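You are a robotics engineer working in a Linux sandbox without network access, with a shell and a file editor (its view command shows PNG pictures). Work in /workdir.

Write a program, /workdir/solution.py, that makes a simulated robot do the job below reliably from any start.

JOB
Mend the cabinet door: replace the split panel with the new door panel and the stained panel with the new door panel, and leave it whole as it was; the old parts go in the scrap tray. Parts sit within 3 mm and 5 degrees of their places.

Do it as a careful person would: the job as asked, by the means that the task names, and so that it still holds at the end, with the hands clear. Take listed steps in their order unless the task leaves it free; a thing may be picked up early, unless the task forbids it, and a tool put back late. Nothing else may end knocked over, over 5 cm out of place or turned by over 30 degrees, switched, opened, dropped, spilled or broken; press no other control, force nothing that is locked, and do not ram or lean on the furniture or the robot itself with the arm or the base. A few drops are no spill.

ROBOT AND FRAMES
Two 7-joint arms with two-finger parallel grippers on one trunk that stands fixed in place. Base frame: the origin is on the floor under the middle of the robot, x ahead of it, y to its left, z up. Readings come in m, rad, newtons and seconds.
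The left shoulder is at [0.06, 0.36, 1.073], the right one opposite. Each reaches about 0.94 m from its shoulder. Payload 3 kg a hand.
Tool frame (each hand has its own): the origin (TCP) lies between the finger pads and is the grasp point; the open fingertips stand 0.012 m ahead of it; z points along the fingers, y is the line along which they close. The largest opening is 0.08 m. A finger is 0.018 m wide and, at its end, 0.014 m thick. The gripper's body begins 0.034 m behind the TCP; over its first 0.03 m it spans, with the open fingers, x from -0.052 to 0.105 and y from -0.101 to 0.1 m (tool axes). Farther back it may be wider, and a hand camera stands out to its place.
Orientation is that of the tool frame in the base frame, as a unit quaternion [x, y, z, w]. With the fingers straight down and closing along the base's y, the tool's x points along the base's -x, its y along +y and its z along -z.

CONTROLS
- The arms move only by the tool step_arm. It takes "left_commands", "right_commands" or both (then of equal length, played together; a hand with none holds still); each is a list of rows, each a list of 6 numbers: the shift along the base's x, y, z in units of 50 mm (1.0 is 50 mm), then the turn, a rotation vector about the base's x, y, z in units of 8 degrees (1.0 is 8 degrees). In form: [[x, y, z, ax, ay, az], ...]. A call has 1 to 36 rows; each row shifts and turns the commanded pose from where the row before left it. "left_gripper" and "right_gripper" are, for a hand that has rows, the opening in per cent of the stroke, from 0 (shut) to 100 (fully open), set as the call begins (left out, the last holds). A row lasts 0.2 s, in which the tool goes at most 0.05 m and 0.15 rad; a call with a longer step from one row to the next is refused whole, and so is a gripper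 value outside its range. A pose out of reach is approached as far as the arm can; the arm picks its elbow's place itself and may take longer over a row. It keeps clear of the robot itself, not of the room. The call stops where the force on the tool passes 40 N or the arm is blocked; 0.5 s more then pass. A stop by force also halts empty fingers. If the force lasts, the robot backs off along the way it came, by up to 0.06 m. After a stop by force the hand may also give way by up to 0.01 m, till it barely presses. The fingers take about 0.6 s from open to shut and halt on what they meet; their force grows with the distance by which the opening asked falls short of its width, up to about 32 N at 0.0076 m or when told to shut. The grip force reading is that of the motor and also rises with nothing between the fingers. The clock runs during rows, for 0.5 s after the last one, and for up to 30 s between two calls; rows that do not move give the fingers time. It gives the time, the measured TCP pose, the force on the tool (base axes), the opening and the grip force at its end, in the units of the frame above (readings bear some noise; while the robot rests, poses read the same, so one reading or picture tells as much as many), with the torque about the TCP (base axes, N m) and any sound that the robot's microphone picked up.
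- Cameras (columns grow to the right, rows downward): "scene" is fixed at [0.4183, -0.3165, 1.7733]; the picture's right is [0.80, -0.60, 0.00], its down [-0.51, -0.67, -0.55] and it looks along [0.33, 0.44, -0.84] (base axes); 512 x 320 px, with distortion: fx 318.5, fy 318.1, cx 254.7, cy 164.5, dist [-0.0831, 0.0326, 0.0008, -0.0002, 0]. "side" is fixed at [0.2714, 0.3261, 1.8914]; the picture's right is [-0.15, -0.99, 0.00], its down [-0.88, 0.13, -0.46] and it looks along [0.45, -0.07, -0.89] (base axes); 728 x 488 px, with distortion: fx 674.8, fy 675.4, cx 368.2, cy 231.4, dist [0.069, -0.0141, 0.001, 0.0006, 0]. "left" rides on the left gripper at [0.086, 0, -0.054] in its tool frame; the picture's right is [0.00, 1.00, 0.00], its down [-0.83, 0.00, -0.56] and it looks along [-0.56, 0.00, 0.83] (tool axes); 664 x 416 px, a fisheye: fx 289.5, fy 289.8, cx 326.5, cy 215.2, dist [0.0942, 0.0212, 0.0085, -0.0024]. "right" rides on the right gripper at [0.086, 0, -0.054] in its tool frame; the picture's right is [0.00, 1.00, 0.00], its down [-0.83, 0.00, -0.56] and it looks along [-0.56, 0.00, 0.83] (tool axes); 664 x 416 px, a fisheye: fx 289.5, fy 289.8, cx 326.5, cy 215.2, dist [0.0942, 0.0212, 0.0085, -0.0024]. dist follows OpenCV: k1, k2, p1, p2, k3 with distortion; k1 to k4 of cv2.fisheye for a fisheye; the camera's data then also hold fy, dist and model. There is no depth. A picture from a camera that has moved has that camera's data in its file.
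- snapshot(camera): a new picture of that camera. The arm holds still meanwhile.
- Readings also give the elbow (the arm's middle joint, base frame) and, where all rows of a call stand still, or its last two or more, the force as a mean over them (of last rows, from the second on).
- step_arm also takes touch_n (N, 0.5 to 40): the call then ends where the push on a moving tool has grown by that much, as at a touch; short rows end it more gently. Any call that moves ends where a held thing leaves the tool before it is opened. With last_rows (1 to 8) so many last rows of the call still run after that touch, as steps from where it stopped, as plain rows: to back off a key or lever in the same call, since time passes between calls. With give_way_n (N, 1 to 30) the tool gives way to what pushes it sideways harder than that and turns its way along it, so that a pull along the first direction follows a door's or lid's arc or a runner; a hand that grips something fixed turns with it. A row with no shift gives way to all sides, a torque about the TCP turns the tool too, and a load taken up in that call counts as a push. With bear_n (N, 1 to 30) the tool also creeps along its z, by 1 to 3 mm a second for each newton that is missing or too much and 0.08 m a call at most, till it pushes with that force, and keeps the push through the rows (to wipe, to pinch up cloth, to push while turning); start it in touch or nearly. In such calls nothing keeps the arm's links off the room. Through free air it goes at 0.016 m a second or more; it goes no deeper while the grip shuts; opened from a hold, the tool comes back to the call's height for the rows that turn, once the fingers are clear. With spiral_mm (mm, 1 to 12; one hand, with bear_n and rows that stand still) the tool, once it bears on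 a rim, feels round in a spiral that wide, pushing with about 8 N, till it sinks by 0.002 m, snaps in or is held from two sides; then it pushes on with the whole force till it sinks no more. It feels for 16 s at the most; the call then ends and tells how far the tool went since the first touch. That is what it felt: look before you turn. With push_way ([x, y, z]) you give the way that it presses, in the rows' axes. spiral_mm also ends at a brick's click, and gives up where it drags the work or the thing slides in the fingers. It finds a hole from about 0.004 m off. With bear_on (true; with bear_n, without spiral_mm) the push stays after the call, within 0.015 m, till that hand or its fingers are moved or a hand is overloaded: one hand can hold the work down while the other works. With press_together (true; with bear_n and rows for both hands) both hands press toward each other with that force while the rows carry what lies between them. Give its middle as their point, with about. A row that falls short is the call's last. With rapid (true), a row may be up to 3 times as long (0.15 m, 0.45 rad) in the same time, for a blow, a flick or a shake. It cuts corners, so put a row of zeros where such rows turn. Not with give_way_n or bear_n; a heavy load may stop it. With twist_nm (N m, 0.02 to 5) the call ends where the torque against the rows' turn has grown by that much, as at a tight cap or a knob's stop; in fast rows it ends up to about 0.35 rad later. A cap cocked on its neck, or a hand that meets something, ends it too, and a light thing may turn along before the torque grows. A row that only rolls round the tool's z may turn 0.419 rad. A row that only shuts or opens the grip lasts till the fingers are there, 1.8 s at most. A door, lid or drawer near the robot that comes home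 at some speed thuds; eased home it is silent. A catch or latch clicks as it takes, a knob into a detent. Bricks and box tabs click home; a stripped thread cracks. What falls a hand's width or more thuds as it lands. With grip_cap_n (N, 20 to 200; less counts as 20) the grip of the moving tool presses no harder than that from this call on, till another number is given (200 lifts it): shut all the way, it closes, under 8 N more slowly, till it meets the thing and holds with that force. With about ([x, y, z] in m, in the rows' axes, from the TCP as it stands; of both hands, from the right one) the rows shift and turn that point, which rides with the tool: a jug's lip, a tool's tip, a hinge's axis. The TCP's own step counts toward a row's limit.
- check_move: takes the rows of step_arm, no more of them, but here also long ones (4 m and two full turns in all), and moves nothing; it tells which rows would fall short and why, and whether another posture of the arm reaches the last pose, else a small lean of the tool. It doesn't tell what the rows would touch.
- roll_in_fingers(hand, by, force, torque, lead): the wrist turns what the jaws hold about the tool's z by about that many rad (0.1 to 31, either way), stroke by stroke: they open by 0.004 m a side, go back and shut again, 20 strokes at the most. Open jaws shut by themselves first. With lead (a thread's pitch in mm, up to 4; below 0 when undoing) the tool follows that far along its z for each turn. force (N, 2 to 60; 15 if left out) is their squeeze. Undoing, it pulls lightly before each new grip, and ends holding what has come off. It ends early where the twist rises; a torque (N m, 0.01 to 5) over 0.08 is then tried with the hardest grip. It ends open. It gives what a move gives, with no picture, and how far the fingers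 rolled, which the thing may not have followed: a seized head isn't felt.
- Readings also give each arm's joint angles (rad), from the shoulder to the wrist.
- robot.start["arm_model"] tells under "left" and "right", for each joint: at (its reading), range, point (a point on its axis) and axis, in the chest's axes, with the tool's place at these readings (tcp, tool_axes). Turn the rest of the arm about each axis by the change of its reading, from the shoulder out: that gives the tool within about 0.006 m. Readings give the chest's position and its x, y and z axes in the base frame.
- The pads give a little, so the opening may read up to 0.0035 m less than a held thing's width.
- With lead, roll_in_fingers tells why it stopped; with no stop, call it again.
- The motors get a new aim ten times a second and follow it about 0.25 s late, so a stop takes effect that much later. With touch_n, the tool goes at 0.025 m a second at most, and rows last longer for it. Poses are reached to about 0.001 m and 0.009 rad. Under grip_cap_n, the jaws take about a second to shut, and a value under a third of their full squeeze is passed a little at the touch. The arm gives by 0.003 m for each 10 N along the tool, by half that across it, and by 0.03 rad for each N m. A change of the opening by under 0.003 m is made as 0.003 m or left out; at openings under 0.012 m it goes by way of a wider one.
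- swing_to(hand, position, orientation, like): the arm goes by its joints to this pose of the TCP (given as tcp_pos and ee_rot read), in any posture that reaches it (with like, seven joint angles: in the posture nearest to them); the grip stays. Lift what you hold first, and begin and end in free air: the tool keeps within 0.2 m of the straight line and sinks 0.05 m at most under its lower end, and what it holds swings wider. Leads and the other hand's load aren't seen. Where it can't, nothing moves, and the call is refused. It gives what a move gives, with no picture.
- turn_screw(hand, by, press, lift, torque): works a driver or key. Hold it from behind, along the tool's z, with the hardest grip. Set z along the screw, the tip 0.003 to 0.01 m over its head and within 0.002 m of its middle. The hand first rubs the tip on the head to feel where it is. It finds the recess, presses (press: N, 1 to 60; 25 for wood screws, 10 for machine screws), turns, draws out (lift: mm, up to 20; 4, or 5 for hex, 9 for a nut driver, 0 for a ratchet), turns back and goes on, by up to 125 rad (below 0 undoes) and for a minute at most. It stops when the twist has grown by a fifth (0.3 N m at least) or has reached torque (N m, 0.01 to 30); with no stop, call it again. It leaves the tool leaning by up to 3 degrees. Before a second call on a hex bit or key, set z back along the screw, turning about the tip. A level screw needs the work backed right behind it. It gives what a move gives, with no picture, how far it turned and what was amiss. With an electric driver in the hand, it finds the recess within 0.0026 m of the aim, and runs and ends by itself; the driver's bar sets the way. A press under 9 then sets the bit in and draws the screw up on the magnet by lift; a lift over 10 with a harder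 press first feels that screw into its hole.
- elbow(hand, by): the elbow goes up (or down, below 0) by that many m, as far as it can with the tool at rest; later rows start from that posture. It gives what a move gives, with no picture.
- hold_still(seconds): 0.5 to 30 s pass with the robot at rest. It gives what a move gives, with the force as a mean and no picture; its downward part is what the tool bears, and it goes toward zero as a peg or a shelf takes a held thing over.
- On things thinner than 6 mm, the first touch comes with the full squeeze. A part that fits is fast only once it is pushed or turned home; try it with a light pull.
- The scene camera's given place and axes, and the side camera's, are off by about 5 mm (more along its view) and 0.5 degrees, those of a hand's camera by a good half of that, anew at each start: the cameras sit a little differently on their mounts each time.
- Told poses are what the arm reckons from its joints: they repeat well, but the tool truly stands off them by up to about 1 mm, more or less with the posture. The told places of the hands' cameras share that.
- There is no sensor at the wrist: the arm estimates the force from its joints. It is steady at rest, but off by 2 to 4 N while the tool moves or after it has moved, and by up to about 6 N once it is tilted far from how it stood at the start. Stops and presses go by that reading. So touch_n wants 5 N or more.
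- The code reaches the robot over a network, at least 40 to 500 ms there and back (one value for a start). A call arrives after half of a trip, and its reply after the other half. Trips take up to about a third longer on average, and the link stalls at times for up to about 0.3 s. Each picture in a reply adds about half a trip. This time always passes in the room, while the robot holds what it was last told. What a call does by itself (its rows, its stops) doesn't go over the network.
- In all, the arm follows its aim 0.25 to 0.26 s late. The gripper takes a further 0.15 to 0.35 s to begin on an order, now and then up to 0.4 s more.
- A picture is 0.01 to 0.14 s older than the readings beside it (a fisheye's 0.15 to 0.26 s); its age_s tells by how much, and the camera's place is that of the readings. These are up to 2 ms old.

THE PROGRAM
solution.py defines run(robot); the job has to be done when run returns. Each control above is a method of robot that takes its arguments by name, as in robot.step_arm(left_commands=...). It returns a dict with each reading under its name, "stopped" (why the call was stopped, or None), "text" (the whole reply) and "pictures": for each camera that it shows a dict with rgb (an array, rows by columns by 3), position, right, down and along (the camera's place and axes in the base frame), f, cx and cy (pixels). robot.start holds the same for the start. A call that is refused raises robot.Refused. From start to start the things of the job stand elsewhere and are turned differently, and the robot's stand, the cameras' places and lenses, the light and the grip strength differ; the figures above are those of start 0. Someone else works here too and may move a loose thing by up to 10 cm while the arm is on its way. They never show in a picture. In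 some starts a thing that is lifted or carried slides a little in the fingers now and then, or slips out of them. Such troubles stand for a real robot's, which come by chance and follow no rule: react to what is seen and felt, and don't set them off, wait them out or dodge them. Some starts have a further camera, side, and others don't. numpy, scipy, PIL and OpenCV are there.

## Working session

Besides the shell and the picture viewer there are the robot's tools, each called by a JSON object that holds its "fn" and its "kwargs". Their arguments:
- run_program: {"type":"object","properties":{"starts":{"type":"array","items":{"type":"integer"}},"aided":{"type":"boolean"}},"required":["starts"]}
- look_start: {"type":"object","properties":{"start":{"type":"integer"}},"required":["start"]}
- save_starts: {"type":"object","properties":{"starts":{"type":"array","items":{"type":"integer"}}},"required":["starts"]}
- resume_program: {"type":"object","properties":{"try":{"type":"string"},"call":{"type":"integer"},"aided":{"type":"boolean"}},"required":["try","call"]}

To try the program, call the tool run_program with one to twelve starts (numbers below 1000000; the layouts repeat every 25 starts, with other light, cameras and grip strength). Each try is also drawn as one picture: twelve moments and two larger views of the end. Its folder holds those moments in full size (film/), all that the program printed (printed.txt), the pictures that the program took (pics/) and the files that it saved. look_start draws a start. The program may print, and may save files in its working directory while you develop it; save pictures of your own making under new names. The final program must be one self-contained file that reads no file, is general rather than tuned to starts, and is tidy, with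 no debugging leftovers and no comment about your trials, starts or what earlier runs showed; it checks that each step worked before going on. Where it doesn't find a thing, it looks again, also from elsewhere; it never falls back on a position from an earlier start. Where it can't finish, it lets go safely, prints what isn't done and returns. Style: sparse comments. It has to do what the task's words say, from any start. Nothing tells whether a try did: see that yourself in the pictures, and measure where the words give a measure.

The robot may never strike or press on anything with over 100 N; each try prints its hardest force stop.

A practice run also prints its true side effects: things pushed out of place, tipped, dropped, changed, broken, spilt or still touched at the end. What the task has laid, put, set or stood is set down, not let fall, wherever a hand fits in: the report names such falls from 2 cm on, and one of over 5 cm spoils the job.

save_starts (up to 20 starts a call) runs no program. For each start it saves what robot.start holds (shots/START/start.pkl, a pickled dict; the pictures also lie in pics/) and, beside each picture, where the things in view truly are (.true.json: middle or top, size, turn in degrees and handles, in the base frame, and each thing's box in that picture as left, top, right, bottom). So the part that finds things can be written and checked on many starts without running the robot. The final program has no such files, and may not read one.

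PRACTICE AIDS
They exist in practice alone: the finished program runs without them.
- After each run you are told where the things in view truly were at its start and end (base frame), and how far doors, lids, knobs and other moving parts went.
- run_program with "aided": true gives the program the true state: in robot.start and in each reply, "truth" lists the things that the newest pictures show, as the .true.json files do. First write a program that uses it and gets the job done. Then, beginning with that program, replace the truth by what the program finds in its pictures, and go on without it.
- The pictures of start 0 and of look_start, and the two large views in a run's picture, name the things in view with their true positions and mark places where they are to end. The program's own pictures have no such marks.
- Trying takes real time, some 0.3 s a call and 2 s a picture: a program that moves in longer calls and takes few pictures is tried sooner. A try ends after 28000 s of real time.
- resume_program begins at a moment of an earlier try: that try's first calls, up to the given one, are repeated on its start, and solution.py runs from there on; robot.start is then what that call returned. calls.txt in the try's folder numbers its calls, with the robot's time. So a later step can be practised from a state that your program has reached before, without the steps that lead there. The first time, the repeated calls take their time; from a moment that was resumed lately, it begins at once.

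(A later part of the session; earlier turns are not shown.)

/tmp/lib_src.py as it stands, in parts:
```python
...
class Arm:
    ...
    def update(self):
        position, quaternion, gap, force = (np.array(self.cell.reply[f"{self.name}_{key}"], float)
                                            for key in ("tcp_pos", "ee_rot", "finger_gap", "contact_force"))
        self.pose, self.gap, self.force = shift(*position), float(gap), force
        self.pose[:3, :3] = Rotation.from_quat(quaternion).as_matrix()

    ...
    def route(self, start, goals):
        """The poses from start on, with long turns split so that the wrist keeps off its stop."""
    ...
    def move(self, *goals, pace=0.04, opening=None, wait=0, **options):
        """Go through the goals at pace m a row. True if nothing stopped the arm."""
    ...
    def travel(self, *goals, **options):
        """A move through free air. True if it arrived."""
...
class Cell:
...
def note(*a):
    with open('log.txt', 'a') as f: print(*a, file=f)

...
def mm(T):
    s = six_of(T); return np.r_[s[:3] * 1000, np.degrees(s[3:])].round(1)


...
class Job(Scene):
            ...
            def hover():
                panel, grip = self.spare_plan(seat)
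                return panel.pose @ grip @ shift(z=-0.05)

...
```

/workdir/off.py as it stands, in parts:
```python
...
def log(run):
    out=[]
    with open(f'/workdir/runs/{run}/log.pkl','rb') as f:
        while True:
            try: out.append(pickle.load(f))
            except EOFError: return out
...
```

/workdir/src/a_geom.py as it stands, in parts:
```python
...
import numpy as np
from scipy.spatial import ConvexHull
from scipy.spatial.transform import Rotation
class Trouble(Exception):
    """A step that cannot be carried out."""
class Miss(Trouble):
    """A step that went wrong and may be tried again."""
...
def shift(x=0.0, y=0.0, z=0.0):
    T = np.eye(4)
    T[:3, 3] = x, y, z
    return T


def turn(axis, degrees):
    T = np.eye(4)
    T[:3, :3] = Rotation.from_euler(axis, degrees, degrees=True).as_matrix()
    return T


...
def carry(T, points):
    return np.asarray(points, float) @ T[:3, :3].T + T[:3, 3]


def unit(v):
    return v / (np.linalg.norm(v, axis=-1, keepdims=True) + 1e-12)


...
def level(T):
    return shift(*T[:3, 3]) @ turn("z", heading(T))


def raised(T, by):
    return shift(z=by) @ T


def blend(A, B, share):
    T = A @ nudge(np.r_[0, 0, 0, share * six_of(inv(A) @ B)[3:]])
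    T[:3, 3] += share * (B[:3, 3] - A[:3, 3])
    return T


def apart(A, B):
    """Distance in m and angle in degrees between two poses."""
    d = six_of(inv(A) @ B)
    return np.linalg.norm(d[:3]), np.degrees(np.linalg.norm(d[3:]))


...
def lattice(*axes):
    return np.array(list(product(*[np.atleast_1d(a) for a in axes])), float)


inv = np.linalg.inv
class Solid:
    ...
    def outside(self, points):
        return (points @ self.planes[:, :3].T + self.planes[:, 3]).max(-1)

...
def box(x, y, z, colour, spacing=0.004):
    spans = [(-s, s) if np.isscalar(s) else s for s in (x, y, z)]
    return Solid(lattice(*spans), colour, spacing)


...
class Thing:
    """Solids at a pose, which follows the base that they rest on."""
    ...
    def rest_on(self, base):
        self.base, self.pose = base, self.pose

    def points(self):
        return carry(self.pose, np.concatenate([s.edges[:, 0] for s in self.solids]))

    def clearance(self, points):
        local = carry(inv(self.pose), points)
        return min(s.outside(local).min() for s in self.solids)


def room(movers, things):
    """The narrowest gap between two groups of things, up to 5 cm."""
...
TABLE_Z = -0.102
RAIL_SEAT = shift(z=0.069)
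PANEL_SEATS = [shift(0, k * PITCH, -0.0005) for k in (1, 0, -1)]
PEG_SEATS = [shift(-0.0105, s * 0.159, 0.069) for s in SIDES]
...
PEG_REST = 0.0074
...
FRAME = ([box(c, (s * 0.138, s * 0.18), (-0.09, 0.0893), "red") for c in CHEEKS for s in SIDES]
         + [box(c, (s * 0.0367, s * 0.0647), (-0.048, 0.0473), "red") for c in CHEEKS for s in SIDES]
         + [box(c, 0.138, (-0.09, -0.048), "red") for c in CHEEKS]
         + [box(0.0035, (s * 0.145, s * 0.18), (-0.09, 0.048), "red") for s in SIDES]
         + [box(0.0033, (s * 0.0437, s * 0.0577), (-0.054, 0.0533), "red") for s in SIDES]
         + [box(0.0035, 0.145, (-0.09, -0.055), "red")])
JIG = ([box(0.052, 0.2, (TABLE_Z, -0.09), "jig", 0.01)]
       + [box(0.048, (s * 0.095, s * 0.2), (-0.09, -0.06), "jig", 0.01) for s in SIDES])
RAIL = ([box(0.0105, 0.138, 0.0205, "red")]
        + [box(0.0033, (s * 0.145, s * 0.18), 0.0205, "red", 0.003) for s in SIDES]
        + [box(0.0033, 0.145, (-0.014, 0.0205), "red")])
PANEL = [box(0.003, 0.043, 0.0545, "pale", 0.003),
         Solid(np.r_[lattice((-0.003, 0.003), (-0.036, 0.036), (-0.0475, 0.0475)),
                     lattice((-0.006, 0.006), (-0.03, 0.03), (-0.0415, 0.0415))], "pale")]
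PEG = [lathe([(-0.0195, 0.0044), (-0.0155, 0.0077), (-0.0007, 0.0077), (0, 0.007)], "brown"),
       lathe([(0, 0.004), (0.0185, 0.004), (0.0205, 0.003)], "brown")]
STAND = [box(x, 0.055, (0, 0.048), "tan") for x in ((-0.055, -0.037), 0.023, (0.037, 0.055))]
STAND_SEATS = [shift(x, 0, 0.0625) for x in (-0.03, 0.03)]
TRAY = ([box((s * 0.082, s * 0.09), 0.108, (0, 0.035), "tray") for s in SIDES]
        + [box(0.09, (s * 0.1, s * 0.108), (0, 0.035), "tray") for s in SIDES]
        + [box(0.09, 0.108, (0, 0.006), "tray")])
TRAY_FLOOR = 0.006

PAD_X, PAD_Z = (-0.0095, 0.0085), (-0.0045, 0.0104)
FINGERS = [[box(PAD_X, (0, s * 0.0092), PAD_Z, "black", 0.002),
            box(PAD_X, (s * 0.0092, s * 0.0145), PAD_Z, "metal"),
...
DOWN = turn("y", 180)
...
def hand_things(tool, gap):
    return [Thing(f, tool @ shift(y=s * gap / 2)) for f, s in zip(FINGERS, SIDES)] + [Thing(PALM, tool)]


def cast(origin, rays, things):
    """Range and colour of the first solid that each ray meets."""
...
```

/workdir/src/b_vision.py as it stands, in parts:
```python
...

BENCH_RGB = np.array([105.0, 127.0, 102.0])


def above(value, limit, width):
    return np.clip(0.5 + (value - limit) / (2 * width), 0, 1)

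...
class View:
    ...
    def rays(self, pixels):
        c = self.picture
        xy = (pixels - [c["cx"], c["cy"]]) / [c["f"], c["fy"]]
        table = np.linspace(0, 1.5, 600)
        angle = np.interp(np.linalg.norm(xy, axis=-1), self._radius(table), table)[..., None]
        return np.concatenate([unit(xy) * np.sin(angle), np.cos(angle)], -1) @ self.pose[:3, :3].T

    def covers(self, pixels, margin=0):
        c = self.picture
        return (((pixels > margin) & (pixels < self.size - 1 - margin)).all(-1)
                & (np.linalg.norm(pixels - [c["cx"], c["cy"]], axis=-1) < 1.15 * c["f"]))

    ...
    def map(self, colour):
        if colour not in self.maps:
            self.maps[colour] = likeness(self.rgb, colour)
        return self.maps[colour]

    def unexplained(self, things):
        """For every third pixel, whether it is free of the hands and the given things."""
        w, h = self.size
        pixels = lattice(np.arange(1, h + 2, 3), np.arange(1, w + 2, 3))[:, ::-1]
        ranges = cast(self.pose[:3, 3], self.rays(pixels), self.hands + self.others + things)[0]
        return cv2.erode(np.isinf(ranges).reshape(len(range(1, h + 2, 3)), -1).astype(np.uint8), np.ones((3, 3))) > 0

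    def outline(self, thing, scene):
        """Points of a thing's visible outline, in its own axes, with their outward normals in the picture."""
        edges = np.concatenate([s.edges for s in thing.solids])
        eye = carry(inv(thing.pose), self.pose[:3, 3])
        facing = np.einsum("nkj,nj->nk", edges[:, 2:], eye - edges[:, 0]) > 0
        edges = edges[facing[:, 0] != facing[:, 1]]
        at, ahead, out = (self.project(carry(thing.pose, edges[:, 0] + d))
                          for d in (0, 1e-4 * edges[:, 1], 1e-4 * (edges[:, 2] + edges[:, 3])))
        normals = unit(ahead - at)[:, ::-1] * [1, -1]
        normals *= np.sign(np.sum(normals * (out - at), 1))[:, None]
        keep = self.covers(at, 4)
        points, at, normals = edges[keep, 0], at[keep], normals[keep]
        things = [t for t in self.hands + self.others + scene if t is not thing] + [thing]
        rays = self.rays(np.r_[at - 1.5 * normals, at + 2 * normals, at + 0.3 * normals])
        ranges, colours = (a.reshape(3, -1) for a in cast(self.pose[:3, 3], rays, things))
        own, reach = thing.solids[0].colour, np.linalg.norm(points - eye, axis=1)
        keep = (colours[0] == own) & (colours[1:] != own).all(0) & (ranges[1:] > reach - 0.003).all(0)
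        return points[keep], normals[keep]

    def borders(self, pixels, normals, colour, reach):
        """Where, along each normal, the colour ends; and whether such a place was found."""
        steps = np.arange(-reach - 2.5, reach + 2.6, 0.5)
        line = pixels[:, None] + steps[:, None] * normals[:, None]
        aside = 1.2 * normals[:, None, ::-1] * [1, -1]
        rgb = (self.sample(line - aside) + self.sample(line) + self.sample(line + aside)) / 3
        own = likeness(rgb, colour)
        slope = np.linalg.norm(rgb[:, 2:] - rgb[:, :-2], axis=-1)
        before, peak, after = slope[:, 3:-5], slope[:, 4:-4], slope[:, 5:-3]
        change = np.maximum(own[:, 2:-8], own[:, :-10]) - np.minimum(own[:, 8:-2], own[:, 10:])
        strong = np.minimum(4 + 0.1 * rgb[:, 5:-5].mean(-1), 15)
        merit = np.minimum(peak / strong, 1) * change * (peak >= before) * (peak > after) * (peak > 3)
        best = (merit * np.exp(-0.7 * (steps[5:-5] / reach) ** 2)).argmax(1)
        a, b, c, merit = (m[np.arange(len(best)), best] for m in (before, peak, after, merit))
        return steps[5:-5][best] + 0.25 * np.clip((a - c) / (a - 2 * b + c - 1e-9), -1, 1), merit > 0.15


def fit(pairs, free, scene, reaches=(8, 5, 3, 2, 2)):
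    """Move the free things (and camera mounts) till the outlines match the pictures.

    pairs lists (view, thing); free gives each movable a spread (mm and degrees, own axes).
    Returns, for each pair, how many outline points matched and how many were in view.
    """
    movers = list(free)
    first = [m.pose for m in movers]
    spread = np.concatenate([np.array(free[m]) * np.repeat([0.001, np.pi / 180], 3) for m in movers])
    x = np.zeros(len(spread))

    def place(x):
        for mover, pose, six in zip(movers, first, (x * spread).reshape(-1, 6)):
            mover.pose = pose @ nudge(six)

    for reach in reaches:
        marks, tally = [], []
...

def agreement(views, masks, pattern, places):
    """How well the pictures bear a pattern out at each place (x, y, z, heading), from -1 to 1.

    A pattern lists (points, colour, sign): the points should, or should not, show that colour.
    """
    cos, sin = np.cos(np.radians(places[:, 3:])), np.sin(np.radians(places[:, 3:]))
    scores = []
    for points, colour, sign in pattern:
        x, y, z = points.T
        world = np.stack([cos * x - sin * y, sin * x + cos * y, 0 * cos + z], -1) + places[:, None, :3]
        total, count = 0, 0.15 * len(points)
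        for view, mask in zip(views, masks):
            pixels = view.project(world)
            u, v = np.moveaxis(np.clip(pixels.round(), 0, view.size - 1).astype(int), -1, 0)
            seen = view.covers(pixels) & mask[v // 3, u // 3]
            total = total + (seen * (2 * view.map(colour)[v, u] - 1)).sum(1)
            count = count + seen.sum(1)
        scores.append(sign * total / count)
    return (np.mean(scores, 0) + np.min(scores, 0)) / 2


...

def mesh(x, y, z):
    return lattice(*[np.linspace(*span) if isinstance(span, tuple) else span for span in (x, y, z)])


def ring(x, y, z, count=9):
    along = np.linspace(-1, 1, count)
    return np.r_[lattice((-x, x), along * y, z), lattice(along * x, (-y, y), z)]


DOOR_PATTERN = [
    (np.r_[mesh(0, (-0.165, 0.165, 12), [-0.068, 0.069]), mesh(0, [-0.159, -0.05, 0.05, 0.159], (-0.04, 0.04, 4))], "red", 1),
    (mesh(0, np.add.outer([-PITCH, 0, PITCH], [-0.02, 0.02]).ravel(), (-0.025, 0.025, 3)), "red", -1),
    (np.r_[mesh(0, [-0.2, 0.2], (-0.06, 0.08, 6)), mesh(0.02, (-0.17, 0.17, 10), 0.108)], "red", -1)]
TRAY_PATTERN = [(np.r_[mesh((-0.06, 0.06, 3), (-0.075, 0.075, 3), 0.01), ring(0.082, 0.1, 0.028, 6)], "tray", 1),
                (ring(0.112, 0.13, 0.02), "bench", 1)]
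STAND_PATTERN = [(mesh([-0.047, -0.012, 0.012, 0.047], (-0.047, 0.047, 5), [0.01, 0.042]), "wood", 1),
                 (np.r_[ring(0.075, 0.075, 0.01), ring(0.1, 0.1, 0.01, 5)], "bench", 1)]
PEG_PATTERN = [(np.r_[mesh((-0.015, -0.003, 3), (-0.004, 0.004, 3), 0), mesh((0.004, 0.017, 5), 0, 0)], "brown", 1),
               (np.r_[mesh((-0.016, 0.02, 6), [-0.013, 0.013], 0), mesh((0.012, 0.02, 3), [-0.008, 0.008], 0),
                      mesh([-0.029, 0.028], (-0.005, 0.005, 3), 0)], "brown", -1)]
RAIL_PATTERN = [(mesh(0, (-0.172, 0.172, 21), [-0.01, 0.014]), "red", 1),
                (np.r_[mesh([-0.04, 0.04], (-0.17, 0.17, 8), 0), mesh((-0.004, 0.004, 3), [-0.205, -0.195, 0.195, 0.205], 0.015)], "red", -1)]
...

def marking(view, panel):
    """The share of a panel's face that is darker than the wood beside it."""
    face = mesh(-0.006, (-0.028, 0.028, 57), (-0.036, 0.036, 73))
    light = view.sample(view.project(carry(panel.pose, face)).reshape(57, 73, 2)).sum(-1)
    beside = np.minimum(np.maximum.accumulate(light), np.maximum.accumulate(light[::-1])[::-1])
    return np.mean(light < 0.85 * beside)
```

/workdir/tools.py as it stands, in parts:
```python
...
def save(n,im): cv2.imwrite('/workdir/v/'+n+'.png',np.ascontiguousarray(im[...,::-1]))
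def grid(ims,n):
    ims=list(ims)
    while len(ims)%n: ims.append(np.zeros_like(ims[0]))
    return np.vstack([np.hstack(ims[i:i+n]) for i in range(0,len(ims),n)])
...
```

```bash
cd /workdir && sed -n '/^#161 /,/^#171 /p' runs/019_start12/log.txt | sed 's/np.float64//g; s/array//g' | cut -c1-150; sed -n '/^#179 /,/^#191 /p' runs/019_start15/log.txt | cut -c1-190; python3 - <<'E'
from off import *
ims=[]
for s in 10,11,15,16,20,21:
    L=log('019_start%d'%s)
    S=[e for e in L if e['control']=='snapshot' and e['where'][2].startswith('scrap')]
    e=S[-1]; ims.append(np.ascontiguousarray(e['pictures']['left']['rgb'][::-1,::-1][40:416,80:560]))
save('a',grid(ims,3))
E
```

```text
#179 408s travel:553<go:672<press_peg:1093 l [0.6584, 0.1317, 0.9435] F [-1.2, 0.7, 0.7] g 0.0
#180 410s press_peg:1094<persist:835<mend:1116 l [0.6584, 0.1315, 0.9128] F [-1.9, 1.1, 0.7] g 0.0
#181 414s press_peg:1095<persist:835<mend:1116 l [0.6682, 0.1302, 0.9129] F [-5.6, 0.3, 0.4] g 0.0 stopped in row 15 (left hand): the force on the tool changed by as much as was asked; the c
snap False
#182 415s travel:553<press_peg:1097<persist:835 l [0.6612, 0.1326, 0.9132] F [-0.6, 2.6, -0.1] g 0.0
#183 416s travel:553<press_peg:1097<persist:835 l [0.6606, 0.1319, 0.9131] F [-0.3, 1.9, 1.2] g 0.0
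#184 417s travel:553<go:672<press_peg:1098 l [0.6865, 0.1311, 0.958] F [-1.1, 1.2, -0.8] g 0.0359
peg out 0.69 -4.3
MISS press_peg a peg does not go home
peg out 0.61 -4.3
#187 420s travel:553<go:672<press_peg:1093 l [0.6579, 0.1318, 0.9432] F [-1.8, 2.3, -0.5] g 0.0
#188 422s press_peg:1094<persist:835<mend:1116 l [0.6583, 0.1316, 0.9133] F [-0.2, 0.8, 2.0] g 0.0
#189 426s press_peg:1095<persist:835<mend:1116 l [0.6734, 0.1309, 0.9122] F [-19.0, 2.1, 0.8] g 0.0 heard: snap
snap True
#190 427s travel:553<press_peg:1097<persist:835 l [0.6607, 0.1314, 0.913] F [0.0, 0.9, -0.7] g 0.0
#191 429s travel:553<go:672<press_peg:1098 l [0.6865, 0.1311, 0.9578] F [-2.6, 0.5, -0.2] g 0.0359
```

View /workdir/v/a.png

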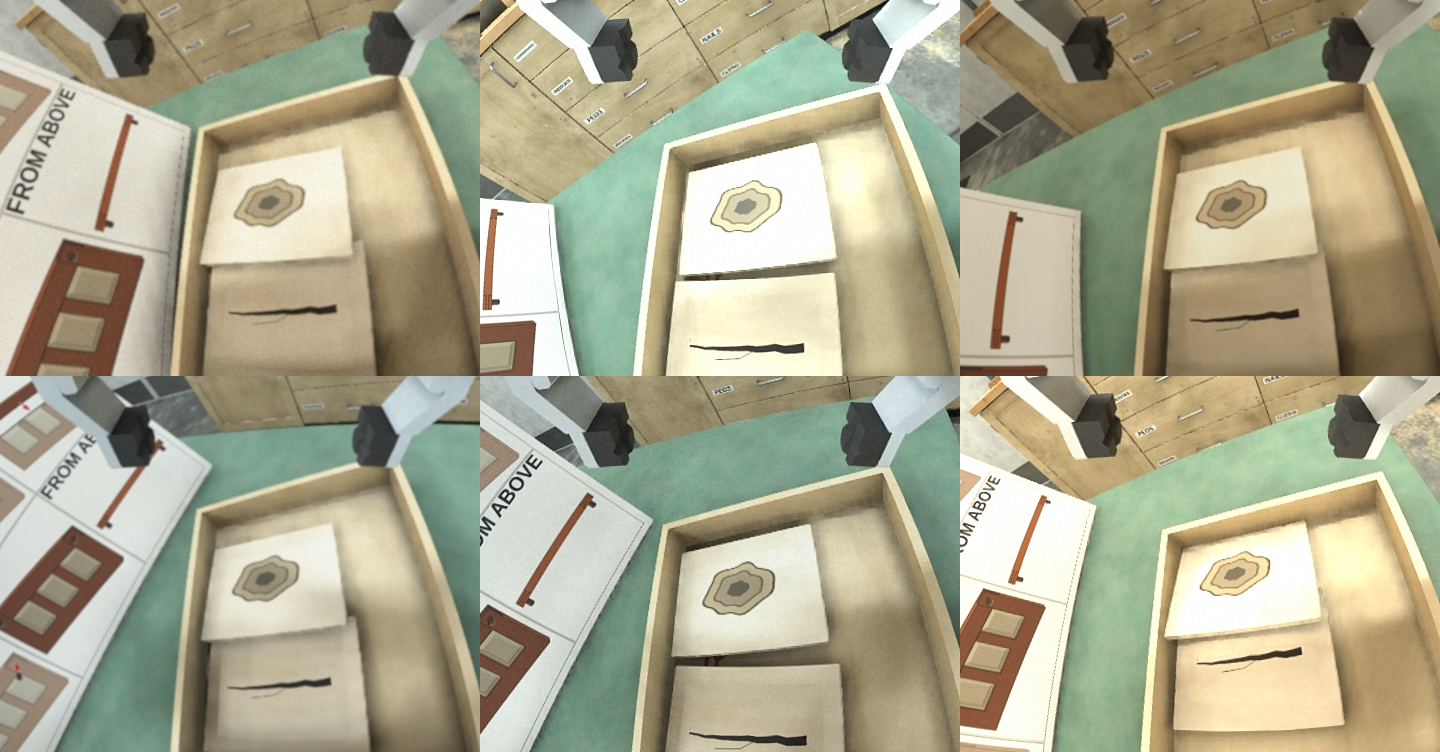

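```bash
cd /workdir && python3 - <<'E'
p='/workdir/src/b_vision.py'; s=open(p).read()

# backdrop instead of the unexplained mask
old=s[s.index("    def unexplained(self, things):"):s.index("    def outline(self")]
s=s.replace(old,'''    def backdrop(self, things):
        """For every third pixel, the range and the colour of the known thing that it shows."""
        rows, columns = (np.arange(1, n + 2, 3) for n in self.size[::-1])
        found = cast(self.pose[:3, 3], self.rays(lattice(rows, columns)[:, ::-1]), self.hands + self.others + things)
        return [a.reshape(len(rows), -1) for a in found]

''')
s=s.replace('''        merit = np.minimum(peak / strong, 1) * change''','''        merit = np.minimum(peak / strong, 1) * change''')
s=s.replace('''        strong = np.minimum(4''','''        if colour == "pale":  # On other pale wood a panel shows by being lighter.
            light = np.log(rgb.sum(-1) + 1)
            change = np.maximum(change, own[:, :-10] * np.clip(4 * (light[:, 2:-8] - light[:, 8:-2]), 0, 0.5))
        strong = np.minimum(4''')
old=s[s.index("def agreement("):s.index("def mesh(")]
s=s.replace(old,'''def agreement(views, limits, pattern, poses):
    """How well the pictures bear a pattern out at each pose, from -1 to 1.

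    A pattern lists (points, colour, sign): the points should, or should not, show that colour.
    limits give, for each view and colour, how far off a point may lie and still tell something.
    """
    scores = []
    for points, colour, sign in pattern:
        world = points @ poses[:, :3, :3].transpose(0, 2, 1) + poses[:, None, :3, 3]
        total, count = 0, 0.15 * len(points)
        for view, limit in zip(views, limits):
            local = carry(inv(view.pose), world)
            pixels = view.pixels(local)
            u, v = np.moveaxis(np.clip(pixels.round(), 0, view.size - 1).astype(int), -1, 0)
            seen = view.covers(pixels) & (np.linalg.norm(local, axis=-1) < limit[colour][v // 3, u // 3])
            total = total + (seen * (2 * view.map(colour)[v, u] - 1)).sum(1)
            count = count + seen.sum(1)
        scores.append(sign * total / count)
    return (np.mean(scores, 0) + np.min(scores, 0)) / 2


def search(views, scene, pattern, spots, turns, spread, count=3):
    """The best few distinct poses for a pattern, from spots and turns that lie about spread (mm, degrees) apart."""
    limits = []
    for ranges, colours in (view.backdrop(scene) for view in views):
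        limits.append({c: minimum_filter(np.where(np.isin(colours, ALIKE.get(c, WOODS)), 0, ranges + 0.008), 3)
                       for _, c, _ in pattern})

    def rate(pattern, poses):
        return np.concatenate([agreement(views, limits, pattern, part)
                               for part in np.array_split(poses, len(poses) // 2000 + 1)])

    points, colour, _ = pattern[0]
    poses = np.tile(np.eye(4), (len(spots), 1, 1))
    poses[:, :3, 3] = spots
    scores = rate([(points[np.argsort(np.linalg.norm(points[:, :2], axis=1))[:5]], colour, 1)], poses)
    keep = np.argsort(-scores)[:np.clip(np.sum(scores > -0.6), 1, 120000 // len(turns))]
    poses = (poses[keep, None] @ np.array(turns)).reshape(-1, 4, 4)
    scores = rate(pattern, poses)

    def near(poses, pose, scale):
        gaps = abs(poses - pose)
        return ((gaps[..., :3, 3].max(-1) < scale * spread[0] / 1000)
                & (gaps[..., :3, :3].max((-1, -2)) < scale * np.radians(spread[5])))

    found, chance = [], np.random.default_rng(0)
    for _ in range(count + 5):
        pose = poses[scores.argmax()]
        scores[near(poses, pose, 1.5)] = -2
        for scale in np.geomspace(0.6, 0.08, 9):
            steps = np.r_[np.zeros((1, 6)), chance.normal(0, scale, (120, 6))] * spread * METRIC
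            trials = np.tile(pose, (len(steps), 1, 1))
            trials[:, :3, :3] = Rotation.from_rotvec(steps[:, 3:]).as_matrix() @ pose[:3, :3]
            trials[:, :3, 3] += steps[:, :3]
            trial = rate(pattern, trials)
            pose = trials[trial.argmax()]
        found.append((trial.max(), pose))
    distinct = []
    for score, pose in sorted(found, key=lambda f: -f[0]):
        if score > 0.3 and not any(near(other, pose, 1) for other in distinct):
            distinct.append(pose)
    return distinct[:count]


''')
s=s.replace("np.array(free[m]) * np.repeat([0.001, np.pi / 180], 3) for m in movers","free[m] * METRIC for m in movers")
s=s.replace('''BENCH_RGB = np.array([105.0, 127.0, 102.0])
''','''BENCH_RGB = np.array([105.0, 127.0, 102.0])
WOODS = ["pale", "jig", "tan", "tray"]
ALIKE = {"red": ["red", "brown"], "brown": ["red", "brown"], "bench": WOODS + ["red", "brown"]}
METRIC = np.repeat([0.001, np.pi / 180], 3)
''')
old=s[s.index("RAIL_PATTERN = "):s.index("def marking(")]
s=s.replace(old,'''RAIL_PATTERN = [(mesh(0, (-0.172, 0.172, 25), 0), "red", 1),
                (np.r_[mesh([-0.04, 0.04], (-0.17, 0.17, 6), 0), mesh([-0.004, 0.004], [-0.205, -0.195, 0.195, 0.205], 0)], "red", -1)]
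PANEL_PATTERN = [(mesh((-0.048, 0.048, 5), (-0.037, 0.037, 5), 0), "pale", 1), (ring(0.066, 0.054, 0, 6), "pale", -1)]


def turns(headings, axis="x", angles=(0,), spins=(0,)):
    return [turn("z", h) @ turn(axis, a) @ turn("z", s) for h, a, s in product(headings, angles, spins)]


# For each kind of thing: its pattern, the turns and the spread to search by, and its poses in the pattern's axes.
SEARCHES = [
    (TRAY, TRAY_PATTERN, turns(range(-90, 90, 10)), (15, 15, 0, 0, 0, 10), [np.eye(4)]),
    (STAND, STAND_PATTERN, turns(range(-45, 45, 10)), (15, 15, 0, 0, 0, 10), turns((0, 90))),
    (PEG, PEG_PATTERN, turns(range(0, 360, 20)), (4, 4, 0, 0, 0, 20), [shift(z=0)]),
    (RAIL, RAIL_PATTERN, turns(range(-90, 90, 5), "x", range(-30, 31, 6)), (12, 12, 12, 4, 4, 5),
     turns([0], "y", range(0, 360, 45))),
    (PANEL, PANEL_PATTERN, turns(range(0, 180, 15)) + turns(range(0, 360, 20), "y", range(18, 91, 18), range(0, 180, 45)),
     (14, 14, 14, 15, 15, 18), [turn("y", 90)])]


'''.replace("[shift(z=0)]","[np.eye(4)]"))
open(p,'w').write(s)

p='/workdir/src/a_geom.py'; s=open(p).read()
s=s.replace("from scipy.spatial import ConvexHull","from scipy.ndimage import minimum_filter\nfrom scipy.spatial import ConvexHull")
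s=s.replace('''TRAY_FLOOR = 0.006
''','''TRAY_FLOOR = 0.006
BENCH_EDGE = -0.16
BENCH = [box((BENCH_EDGE, 0.4), 0.8, (-0.05, 0), "bench", 0.02)]
''')
s=s.replace('''    def clearance(self, points):
        local = carry(inv(self.pose), points)
        return min(s.outside(local).min() for s in self.solids)

''','')
s=s.replace('''        return carry(self.pose, np.concatenate([s.edges[:, 0] for s in self.solids]))


''','''        return carry(self.pose, np.concatenate([s.corners for s in self.solids]))


''').replace('''        return carry(self.pose, np.concatenate([s.edges[:, 0] for s in self.solids]))

''','''        return carry(self.pose, np.concatenate([s.corners for s in self.solids]))

''')
open(p,'w').write(s)
E
sed -n '/^class Thing/,/^def room/p' src/a_geom.py
cat > src/d_scene.py <<'E'


# ---------------------------------------------------------------- the bench as seen

ALONG = turn("z", -90) @ DOWN
PARK = shift(0.36, -0.26, 1.12) @ turn("z", 20) @ turn("y", -20) @ DOWN
MOUNT_SPREAD = (3, 3, 4, 0.4, 0.4, 0.4)


def share(tally):
    matched, seen = np.sum(tally, 0)
    return matched / (seen + 10)


class Scene:
    """What stands on the bench, kept up to date from pictures, and the moves among it."""

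    def __init__(self, robot):
        cell = Cell(robot)
        self.arm, self.eye = cell.left, cell.right
        self.door = np.eye(4)
        self.frame = Thing(FRAME, np.eye(4))
        self.rail = Thing(RAIL, RAIL_SEAT, self.frame)
        self.pegs = [Thing(PEG, seat, self.frame) for seat in PEG_SEATS]
        self.panels = [Thing(PANEL, seat, self.frame) for seat in PANEL_SEATS]
        self.things = [self.frame, Thing(JIG, np.eye(4), self.frame), self.rail, *self.pegs, *self.panels]
        self.tray, self.stand = Thing(TRAY, np.eye(4)), Thing(STAND, np.eye(4))
        self.spares = [Thing(PANEL, seat, self.stand) for seat in STAND_SEATS]
        self.held, self.held_gap = None, 0

    @property
    def bench(self):
        return level(self.door) @ shift(z=TABLE_Z)

    def without(self, *things):
        return [t for t in self.things if t not in things]

    # Moving

    def room_at(self, tool, gap, ignore=()):
        """The gap between the scene and the hand at a pose."""
        return room(hand_things(tool, gap), self.without(self.held, *ignore) + [Thing(BENCH, self.bench)])

    def room_for(self, part, pose):
        return room([Thing(part.solids, pose)], self.without(part))

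    def clear_height(self, part, pose, margin=0.02):
        """How far a part has to rise from a pose to be clear of everything."""
        return next((z for z in np.arange(margin, 0.25, 0.005) if self.room_for(part, raised(pose, z)) > margin), 0.25)

    def go(self, goal, opening=None):
        """Take the hand and its load to a goal, by the lowest way that is clear."""
        arm, start = self.arm, self.arm.aim

        def spare(tool):
            hand = self.room_at(tool, max(arm.gap, opening or 0))
            return min(hand, self.room_for(self.held, tool @ self.held.local) - 0.01) if self.held else hand

        def clear(first, last, ends):
            poses = arm.route(first, [last])
            between = (blend(a, b, k) for a, b in zip(poses, poses[1:])
                       for k in np.linspace(0, 1, int(np.dot(apart(a, b), (70, 0.15))) + 2))
            return all(spare(T) > min([0.015] + [gap - 0.002 + 0.2 * apart(T, end)[0] for gap, end in ends]) for T in between)

        path = [goal]
        if not clear(start, goal, [(spare(T), T) for T in (start, goal)]):
            for z in np.arange(max(start[2, 3], goal[2, 3]), max(start[2, 3], goal[2, 3], 1.12) + 0.001, 0.015):
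                path = [raised(start, z - start[2, 3]), raised(goal, z - goal[2, 3]), goal]
                if clear(*path[:2], []):
                    break
        arrived = arm.travel(*path, opening=opening)
        if not arrived:
            arm.move(raised(arm.aim, 0.03), pace=0.01)
        self.check_grip()
        if not arrived:
            raise Miss("the arm did not get where it was sent")

    def check_grip(self):
        part = self.held
        if part and self.arm.gap < 0.003:
            self.lose(part)
            raise Miss("a part slipped out of the fingers")
        if part and part.solids is PANEL and self.arm.gap < 0.008 < self.held_gap:
            part.pose = raised(part.pose, -0.025)  # It has slid till it hangs by its thin rim.
            self.held_gap = self.arm.gap

    def lose(self, part):
        part.rest_on(None)
        self.held, self.things = None, self.without(part)

    # Seeing

    def door_pairs(self, views):
        return [(v, t) for v in views for t in [self.frame] + [self.rail] * (self.rail.base is self.frame)]

    def look(self):
        """A picture from the working hand, with the door's pose refreshed from it."""
        view = self.arm.look()
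        self.frame.pose = self.door
        fit(self.door_pairs([view]), {self.frame: (0.8, 0.8, 0.4, 0, 0.1, 0.1)}, self.things, (4, 3, 2))
        return view

    def look_at_front(self, y=0.0, distance=0.12):
        self.go(self.door @ shift(-distance, y, 0.16) @ turn("y", -30) @ DOWN, 0.08)
        return self.look()

    def find_door(self):
        spots = mesh((0.55, 0.91, 25), (-0.1, 0.65, 51), (0.78, 0.9, 9))
        for x, y, yaw in (0.55, 0.3, 0), (0.45, 0.15, 0), (0.45, 0.45, 0), (0.5, 0.3, -25):
            if self.arm.travel(shift(x, y, 1.08) @ turn("z", yaw) @ DOWN, opening=0.08):
                view = self.arm.look()
                for self.frame.pose in search([view], [], DOOR_PATTERN, spots, turns(range(-30, 31, 10)), (15, 15, 15, 0, 0, 10)):
                    tally = fit(self.door_pairs([view]), {self.frame: (15, 15, 15, 0, 0, 3)}, self.things, (16, 12, 8, 5, 3, 2))
                    if share(tally) > 0.55:
                        return view
        raise Trouble("the door was not found")

    def calibrate(self):
        """Fit the door and the cameras' mounts to views from several sides."""
        arm, eye = self.arm, self.eye
        eye.travel(PARK)
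        views = [self.find_door()]
        for place in (shift(-0.12, 0, 0.16) @ turn("y", -30) @ DOWN, shift(-0.05, -0.08, 0.17) @ turn("z", 70) @ DOWN,
                      shift(0, 0, 0.17) @ ALONG, shift(-0.05, 0.08, 0.17) @ turn("z", -70) @ DOWN, None):
            pairs = self.door_pairs(views) + [(views[0], finger) for finger in views[0].hands[:2]]
            tally = fit(pairs, {self.frame: (8, 8, 8, 0, 0, 2), arm.mount: MOUNT_SPREAD}, self.things, (14, 10, 6, 4, 3, 2))
            self.door = self.frame.pose
            if place is not None:
                self.go(self.door @ place)
                views.append(arm.look())
        note('calib', round(share(tally), 2))
        if share(tally) < 0.6:
            raise Miss("the door does not look as it should")
        views.append(eye.look())
        fit([(views[-1], t) for t in [self.frame, self.rail] + views[-1].hands[:2]], {eye.mount: MOUNT_SPREAD},
            self.things, (16, 12, 8, 5, 3, 2))
        return views

    def riders(self, thing):
        return [thing] + [t for t in self.spares if t.base is thing]

    def match(self, thing, views, spread=(8, 8, 0.5, 0, 0, 6)):
        """Fit a thing from where it is thought to be (spread in base axes); how well its outline bears that out."""
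        base, foot, riders = thing.base, Thing([], shift(*thing.pose[:3, 3])), self.riders(thing)
        thing.rest_on(foot)
        tally = fit([(v, t) for v in views for t in riders], {foot: spread}, self.without(*riders) + riders, (12, 8, 5, 3, 2, 2))
        thing.rest_on(base)
        return share(tally)

    def berths(self, part):
        """Poses that a dropped part may have fallen into, where its colour alone does not give it away."""
        door = self.frame.pose
        if part.solids is PEG:
            return [door @ PEG_SEATS[self.pegs.index(part)] @ shift(-out) for out in (0, 0.005, 0.01, 0.015)]
        if part.solids is RAIL:
            return [raised(door @ RAIL_SEAT, z) for z in (0, 0.02, 0.04)]
        poses = [raised(door @ seat, z) for seat, z in product(PANEL_SEATS, (0, 0.05, 0.1))]
        poses += [self.stand.pose @ seat @ shift(y=y) for seat, y in product(STAND_SEATS, (-0.015, 0, 0.015))]
        if part in self.panels:
            poses += [self.tray.pose @ shift(x, y, 0.014) @ turn("z", yaw) @ turn("y", 90)
                      for x, y, yaw in product((-0.024, 0, 0.024), (-0.048, -0.024, 0, 0.024, 0.048), range(0, 180, 30))]
        return [pose for pose in poses if room([Thing(PANEL, pose)], [t for t in self.without(part) if t.solids is PANEL
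                                                                      and t.base is not self.tray]) > 0]

    def locate(self, thing, views):
        """Search the views for a thing. False leaves its pose as it was."""
        before, others = thing.pose, self.without(*self.riders(thing))
        pattern, rotations, spread, twists = next(how for solids, *how in SEARCHES if solids is thing.solids)
        step, floor, tumbles = spread[0] / 1000, self.bench[2, 3], spread[2] > 0
        spots = lattice(np.arange(0.52, 0.94, step), np.arange(-0.35, 0.85, step),
                        floor + (np.arange(0.006, 0.21, step) if tumbles else 0))
        if thing.solids is PEG:
            drops = cast(np.array([0, 0, 1000]), unit(spots - [0, 0, 1000]), [t for t in others if t.solids in (JIG, TRAY, STAND)])[0]
            spots[:, 2] = np.maximum(floor, 1000 - drops) + PEG_REST
        guesses = [pose @ twist for pose in search(views, others, pattern, spots, rotations, spread) for twist in twists]
        found = []
        for thing.pose in guesses + (self.berths(thing) if thing not in self.things + [self.tray, self.stand] else []):
            found.append((self.match(thing, views, (8, 8, 8, 8, 8, 8) if tumbles else (8, 8, 0.5, 0, 0, 6)), thing.pose))
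        score, pose = max(found, key=lambda f: f[0], default=(0, None))
        note('locate', thing.solids[0].colour, len(views), [(round(float(f[0]), 2), mm(f[1]).round().tolist()) for f in sorted(found, key=lambda f: -f[0])[:3]])
        thing.pose = pose if score > 0.55 else before
        return score > 0.55

    def hunt(self, thing):
        """Look for a thing from one place after another, beginning where it was last seen."""
        last = np.clip(carry(inv(self.bench), thing.pose[:3, 3])[1], -0.25, 0.3)
        self.things, views = self.without(*self.riders(thing)), []
        for x, y, yaw in [(-0.1, last, 0), (-0.08, last - 0.1, 70), (-0.05, last + 0.05, -80), (0.05, 0.8 * last, -90),
                          (-0.1, 0.28, 0), (0.03, 0.3, -90), (-0.1, 0, 0), (0.03, -0.12, -90), (-0.1, -0.28, 0)]:
            self.go(self.bench @ shift(x, y, 0.3) @ turn("z", yaw) @ DOWN, None if self.held else 0.08)
            views.append(self.look())
            if (len(views) > 2 or thing.solids not in (RAIL, PANEL)) and self.locate(thing, views):
                self.things += self.riders(thing)
                return
        raise Trouble("a part is nowhere to be seen")

    def find(self, thing):
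        if thing not in self.things:
            self.hunt(thing)

    def approach(self, thing, hover):
        """Go to hover(), a pose and an opening that depend on the thing, till a picture from there confirms the thing."""
        for _ in range(4):
            before = thing.pose
            self.go(*hover())
            view = self.look()
            score = 1 if thing is self.frame else self.match(thing, [view])
            distance, angle = apart(before, thing.pose)
            note('match', thing.solids[0].colour, round(score, 2), round(distance * 1000, 1), round(angle, 1))
            if score < 0.58:
                self.hunt(thing)
            elif distance < 0.008 and angle < 9:
                return view
        raise Miss("a part does not stay where it was seen")

    def survey(self, attempt):
        """Find the door, the stand and the tray."""
        self.things = self.without(self.tray, *self.riders(self.stand))
        views = self.calibrate()
        self.go(self.bench @ shift(-0.05, 0.29, 0.29) @ DOWN)
        above_stand = self.look()
        for thing, seen_in, side in (self.stand, [views[0], above_stand], 0.3), (self.tray, [views[0], views[3], views[-1]], -0.35):
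            thing.pose = self.bench @ shift(y=side)
            if self.locate(thing, seen_in):
                self.things += self.riders(thing)
            self.find(thing)

    def gauge(self, views):
        """Measure how the held part sits in the fingers; how well the last view bears that out."""
        part, start, tool = self.held, self.held.pose, self.arm.pose
        if part.solids is PEG:
            spread, guesses = (3, 0.4, 3, 0, 6, 0.7), lattice(0, (0, 0.003), (0, -12, 12))
        else:
            spread = (0.3, 6, 6, 5, 0.4, 0.4)
            guesses = lattice((0, -0.014, 0.014, -0.028, 0.028), (0, 0.01, -0.01, 0.02), (0, -8, 8, -20, 20, -35, 35))
        found = []
        for aside, out, tip in sorted(guesses, key=lambda g: np.dot(abs(g), (1, 0.5, 0.001))):
            part.pose = tool @ shift(aside, 0, out) @ turn("y", tip) @ inv(tool) @ start
            tally = fit([(v, part) for v in views], {part: spread}, self.things, (7, 5, 3, 2, 2))
            found.append((share(tally[-1:]), part.pose))
            if max(f[0] for f in found) > 0.75 - 0.002 * len(found):
                break
        score, pose = max(found, key=lambda f: f[0])
        part.pose = pose if score > 0.4 else start
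        note('gauge', round(score, 2), len(found), mm(inv(start) @ pose))
        return score > 0.4

    def inspect(self, attempt):
        """Measure the held part against the door, with the other hand's camera in front."""
        height = self.held.pose[2, 3] - self.door[2, 3] + 0.115
        place = shift(-0.18, -0.12 - 0.03 * (attempt % 2), height) @ turn("z", 25) @ turn("y", -35) @ DOWN
        self.eye.travel(level(self.door) @ place)
        views = [self.look(), self.eye.look()]
        self.eye.travel(PARK)
        self.arm.update()
        self.check_grip()
        self.arm.pose = views[0].tool
        fit([(views[1], t) for t in [self.frame] + views[1].hands[:2]], {self.eye.mount: (1.5, 1.5, 1.5, 0.3, 0.3, 0.3)}, self.things)
        if not self.gauge(views):
            raise Miss("the held part cannot be made out")
E
```

```text
class Thing:
    """Solids at a pose, which follows the base that they rest on."""

    def __init__(self, solids, local, base=None):
        self.solids, self.local, self.base = solids, local, base

    @property
    def pose(self):
        return self.local if self.base is None else self.base.pose @ self.local

    @pose.setter
    def pose(self, pose):
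        self.local = pose if self.base is None else inv(self.base.pose) @ pose

    def rest_on(self, base):
        self.base, self.pose = base, self.pose

    def points(self):
        return carry(self.pose, np.concatenate([s.corners for s in self.solids]))


def room(movers, things):
```

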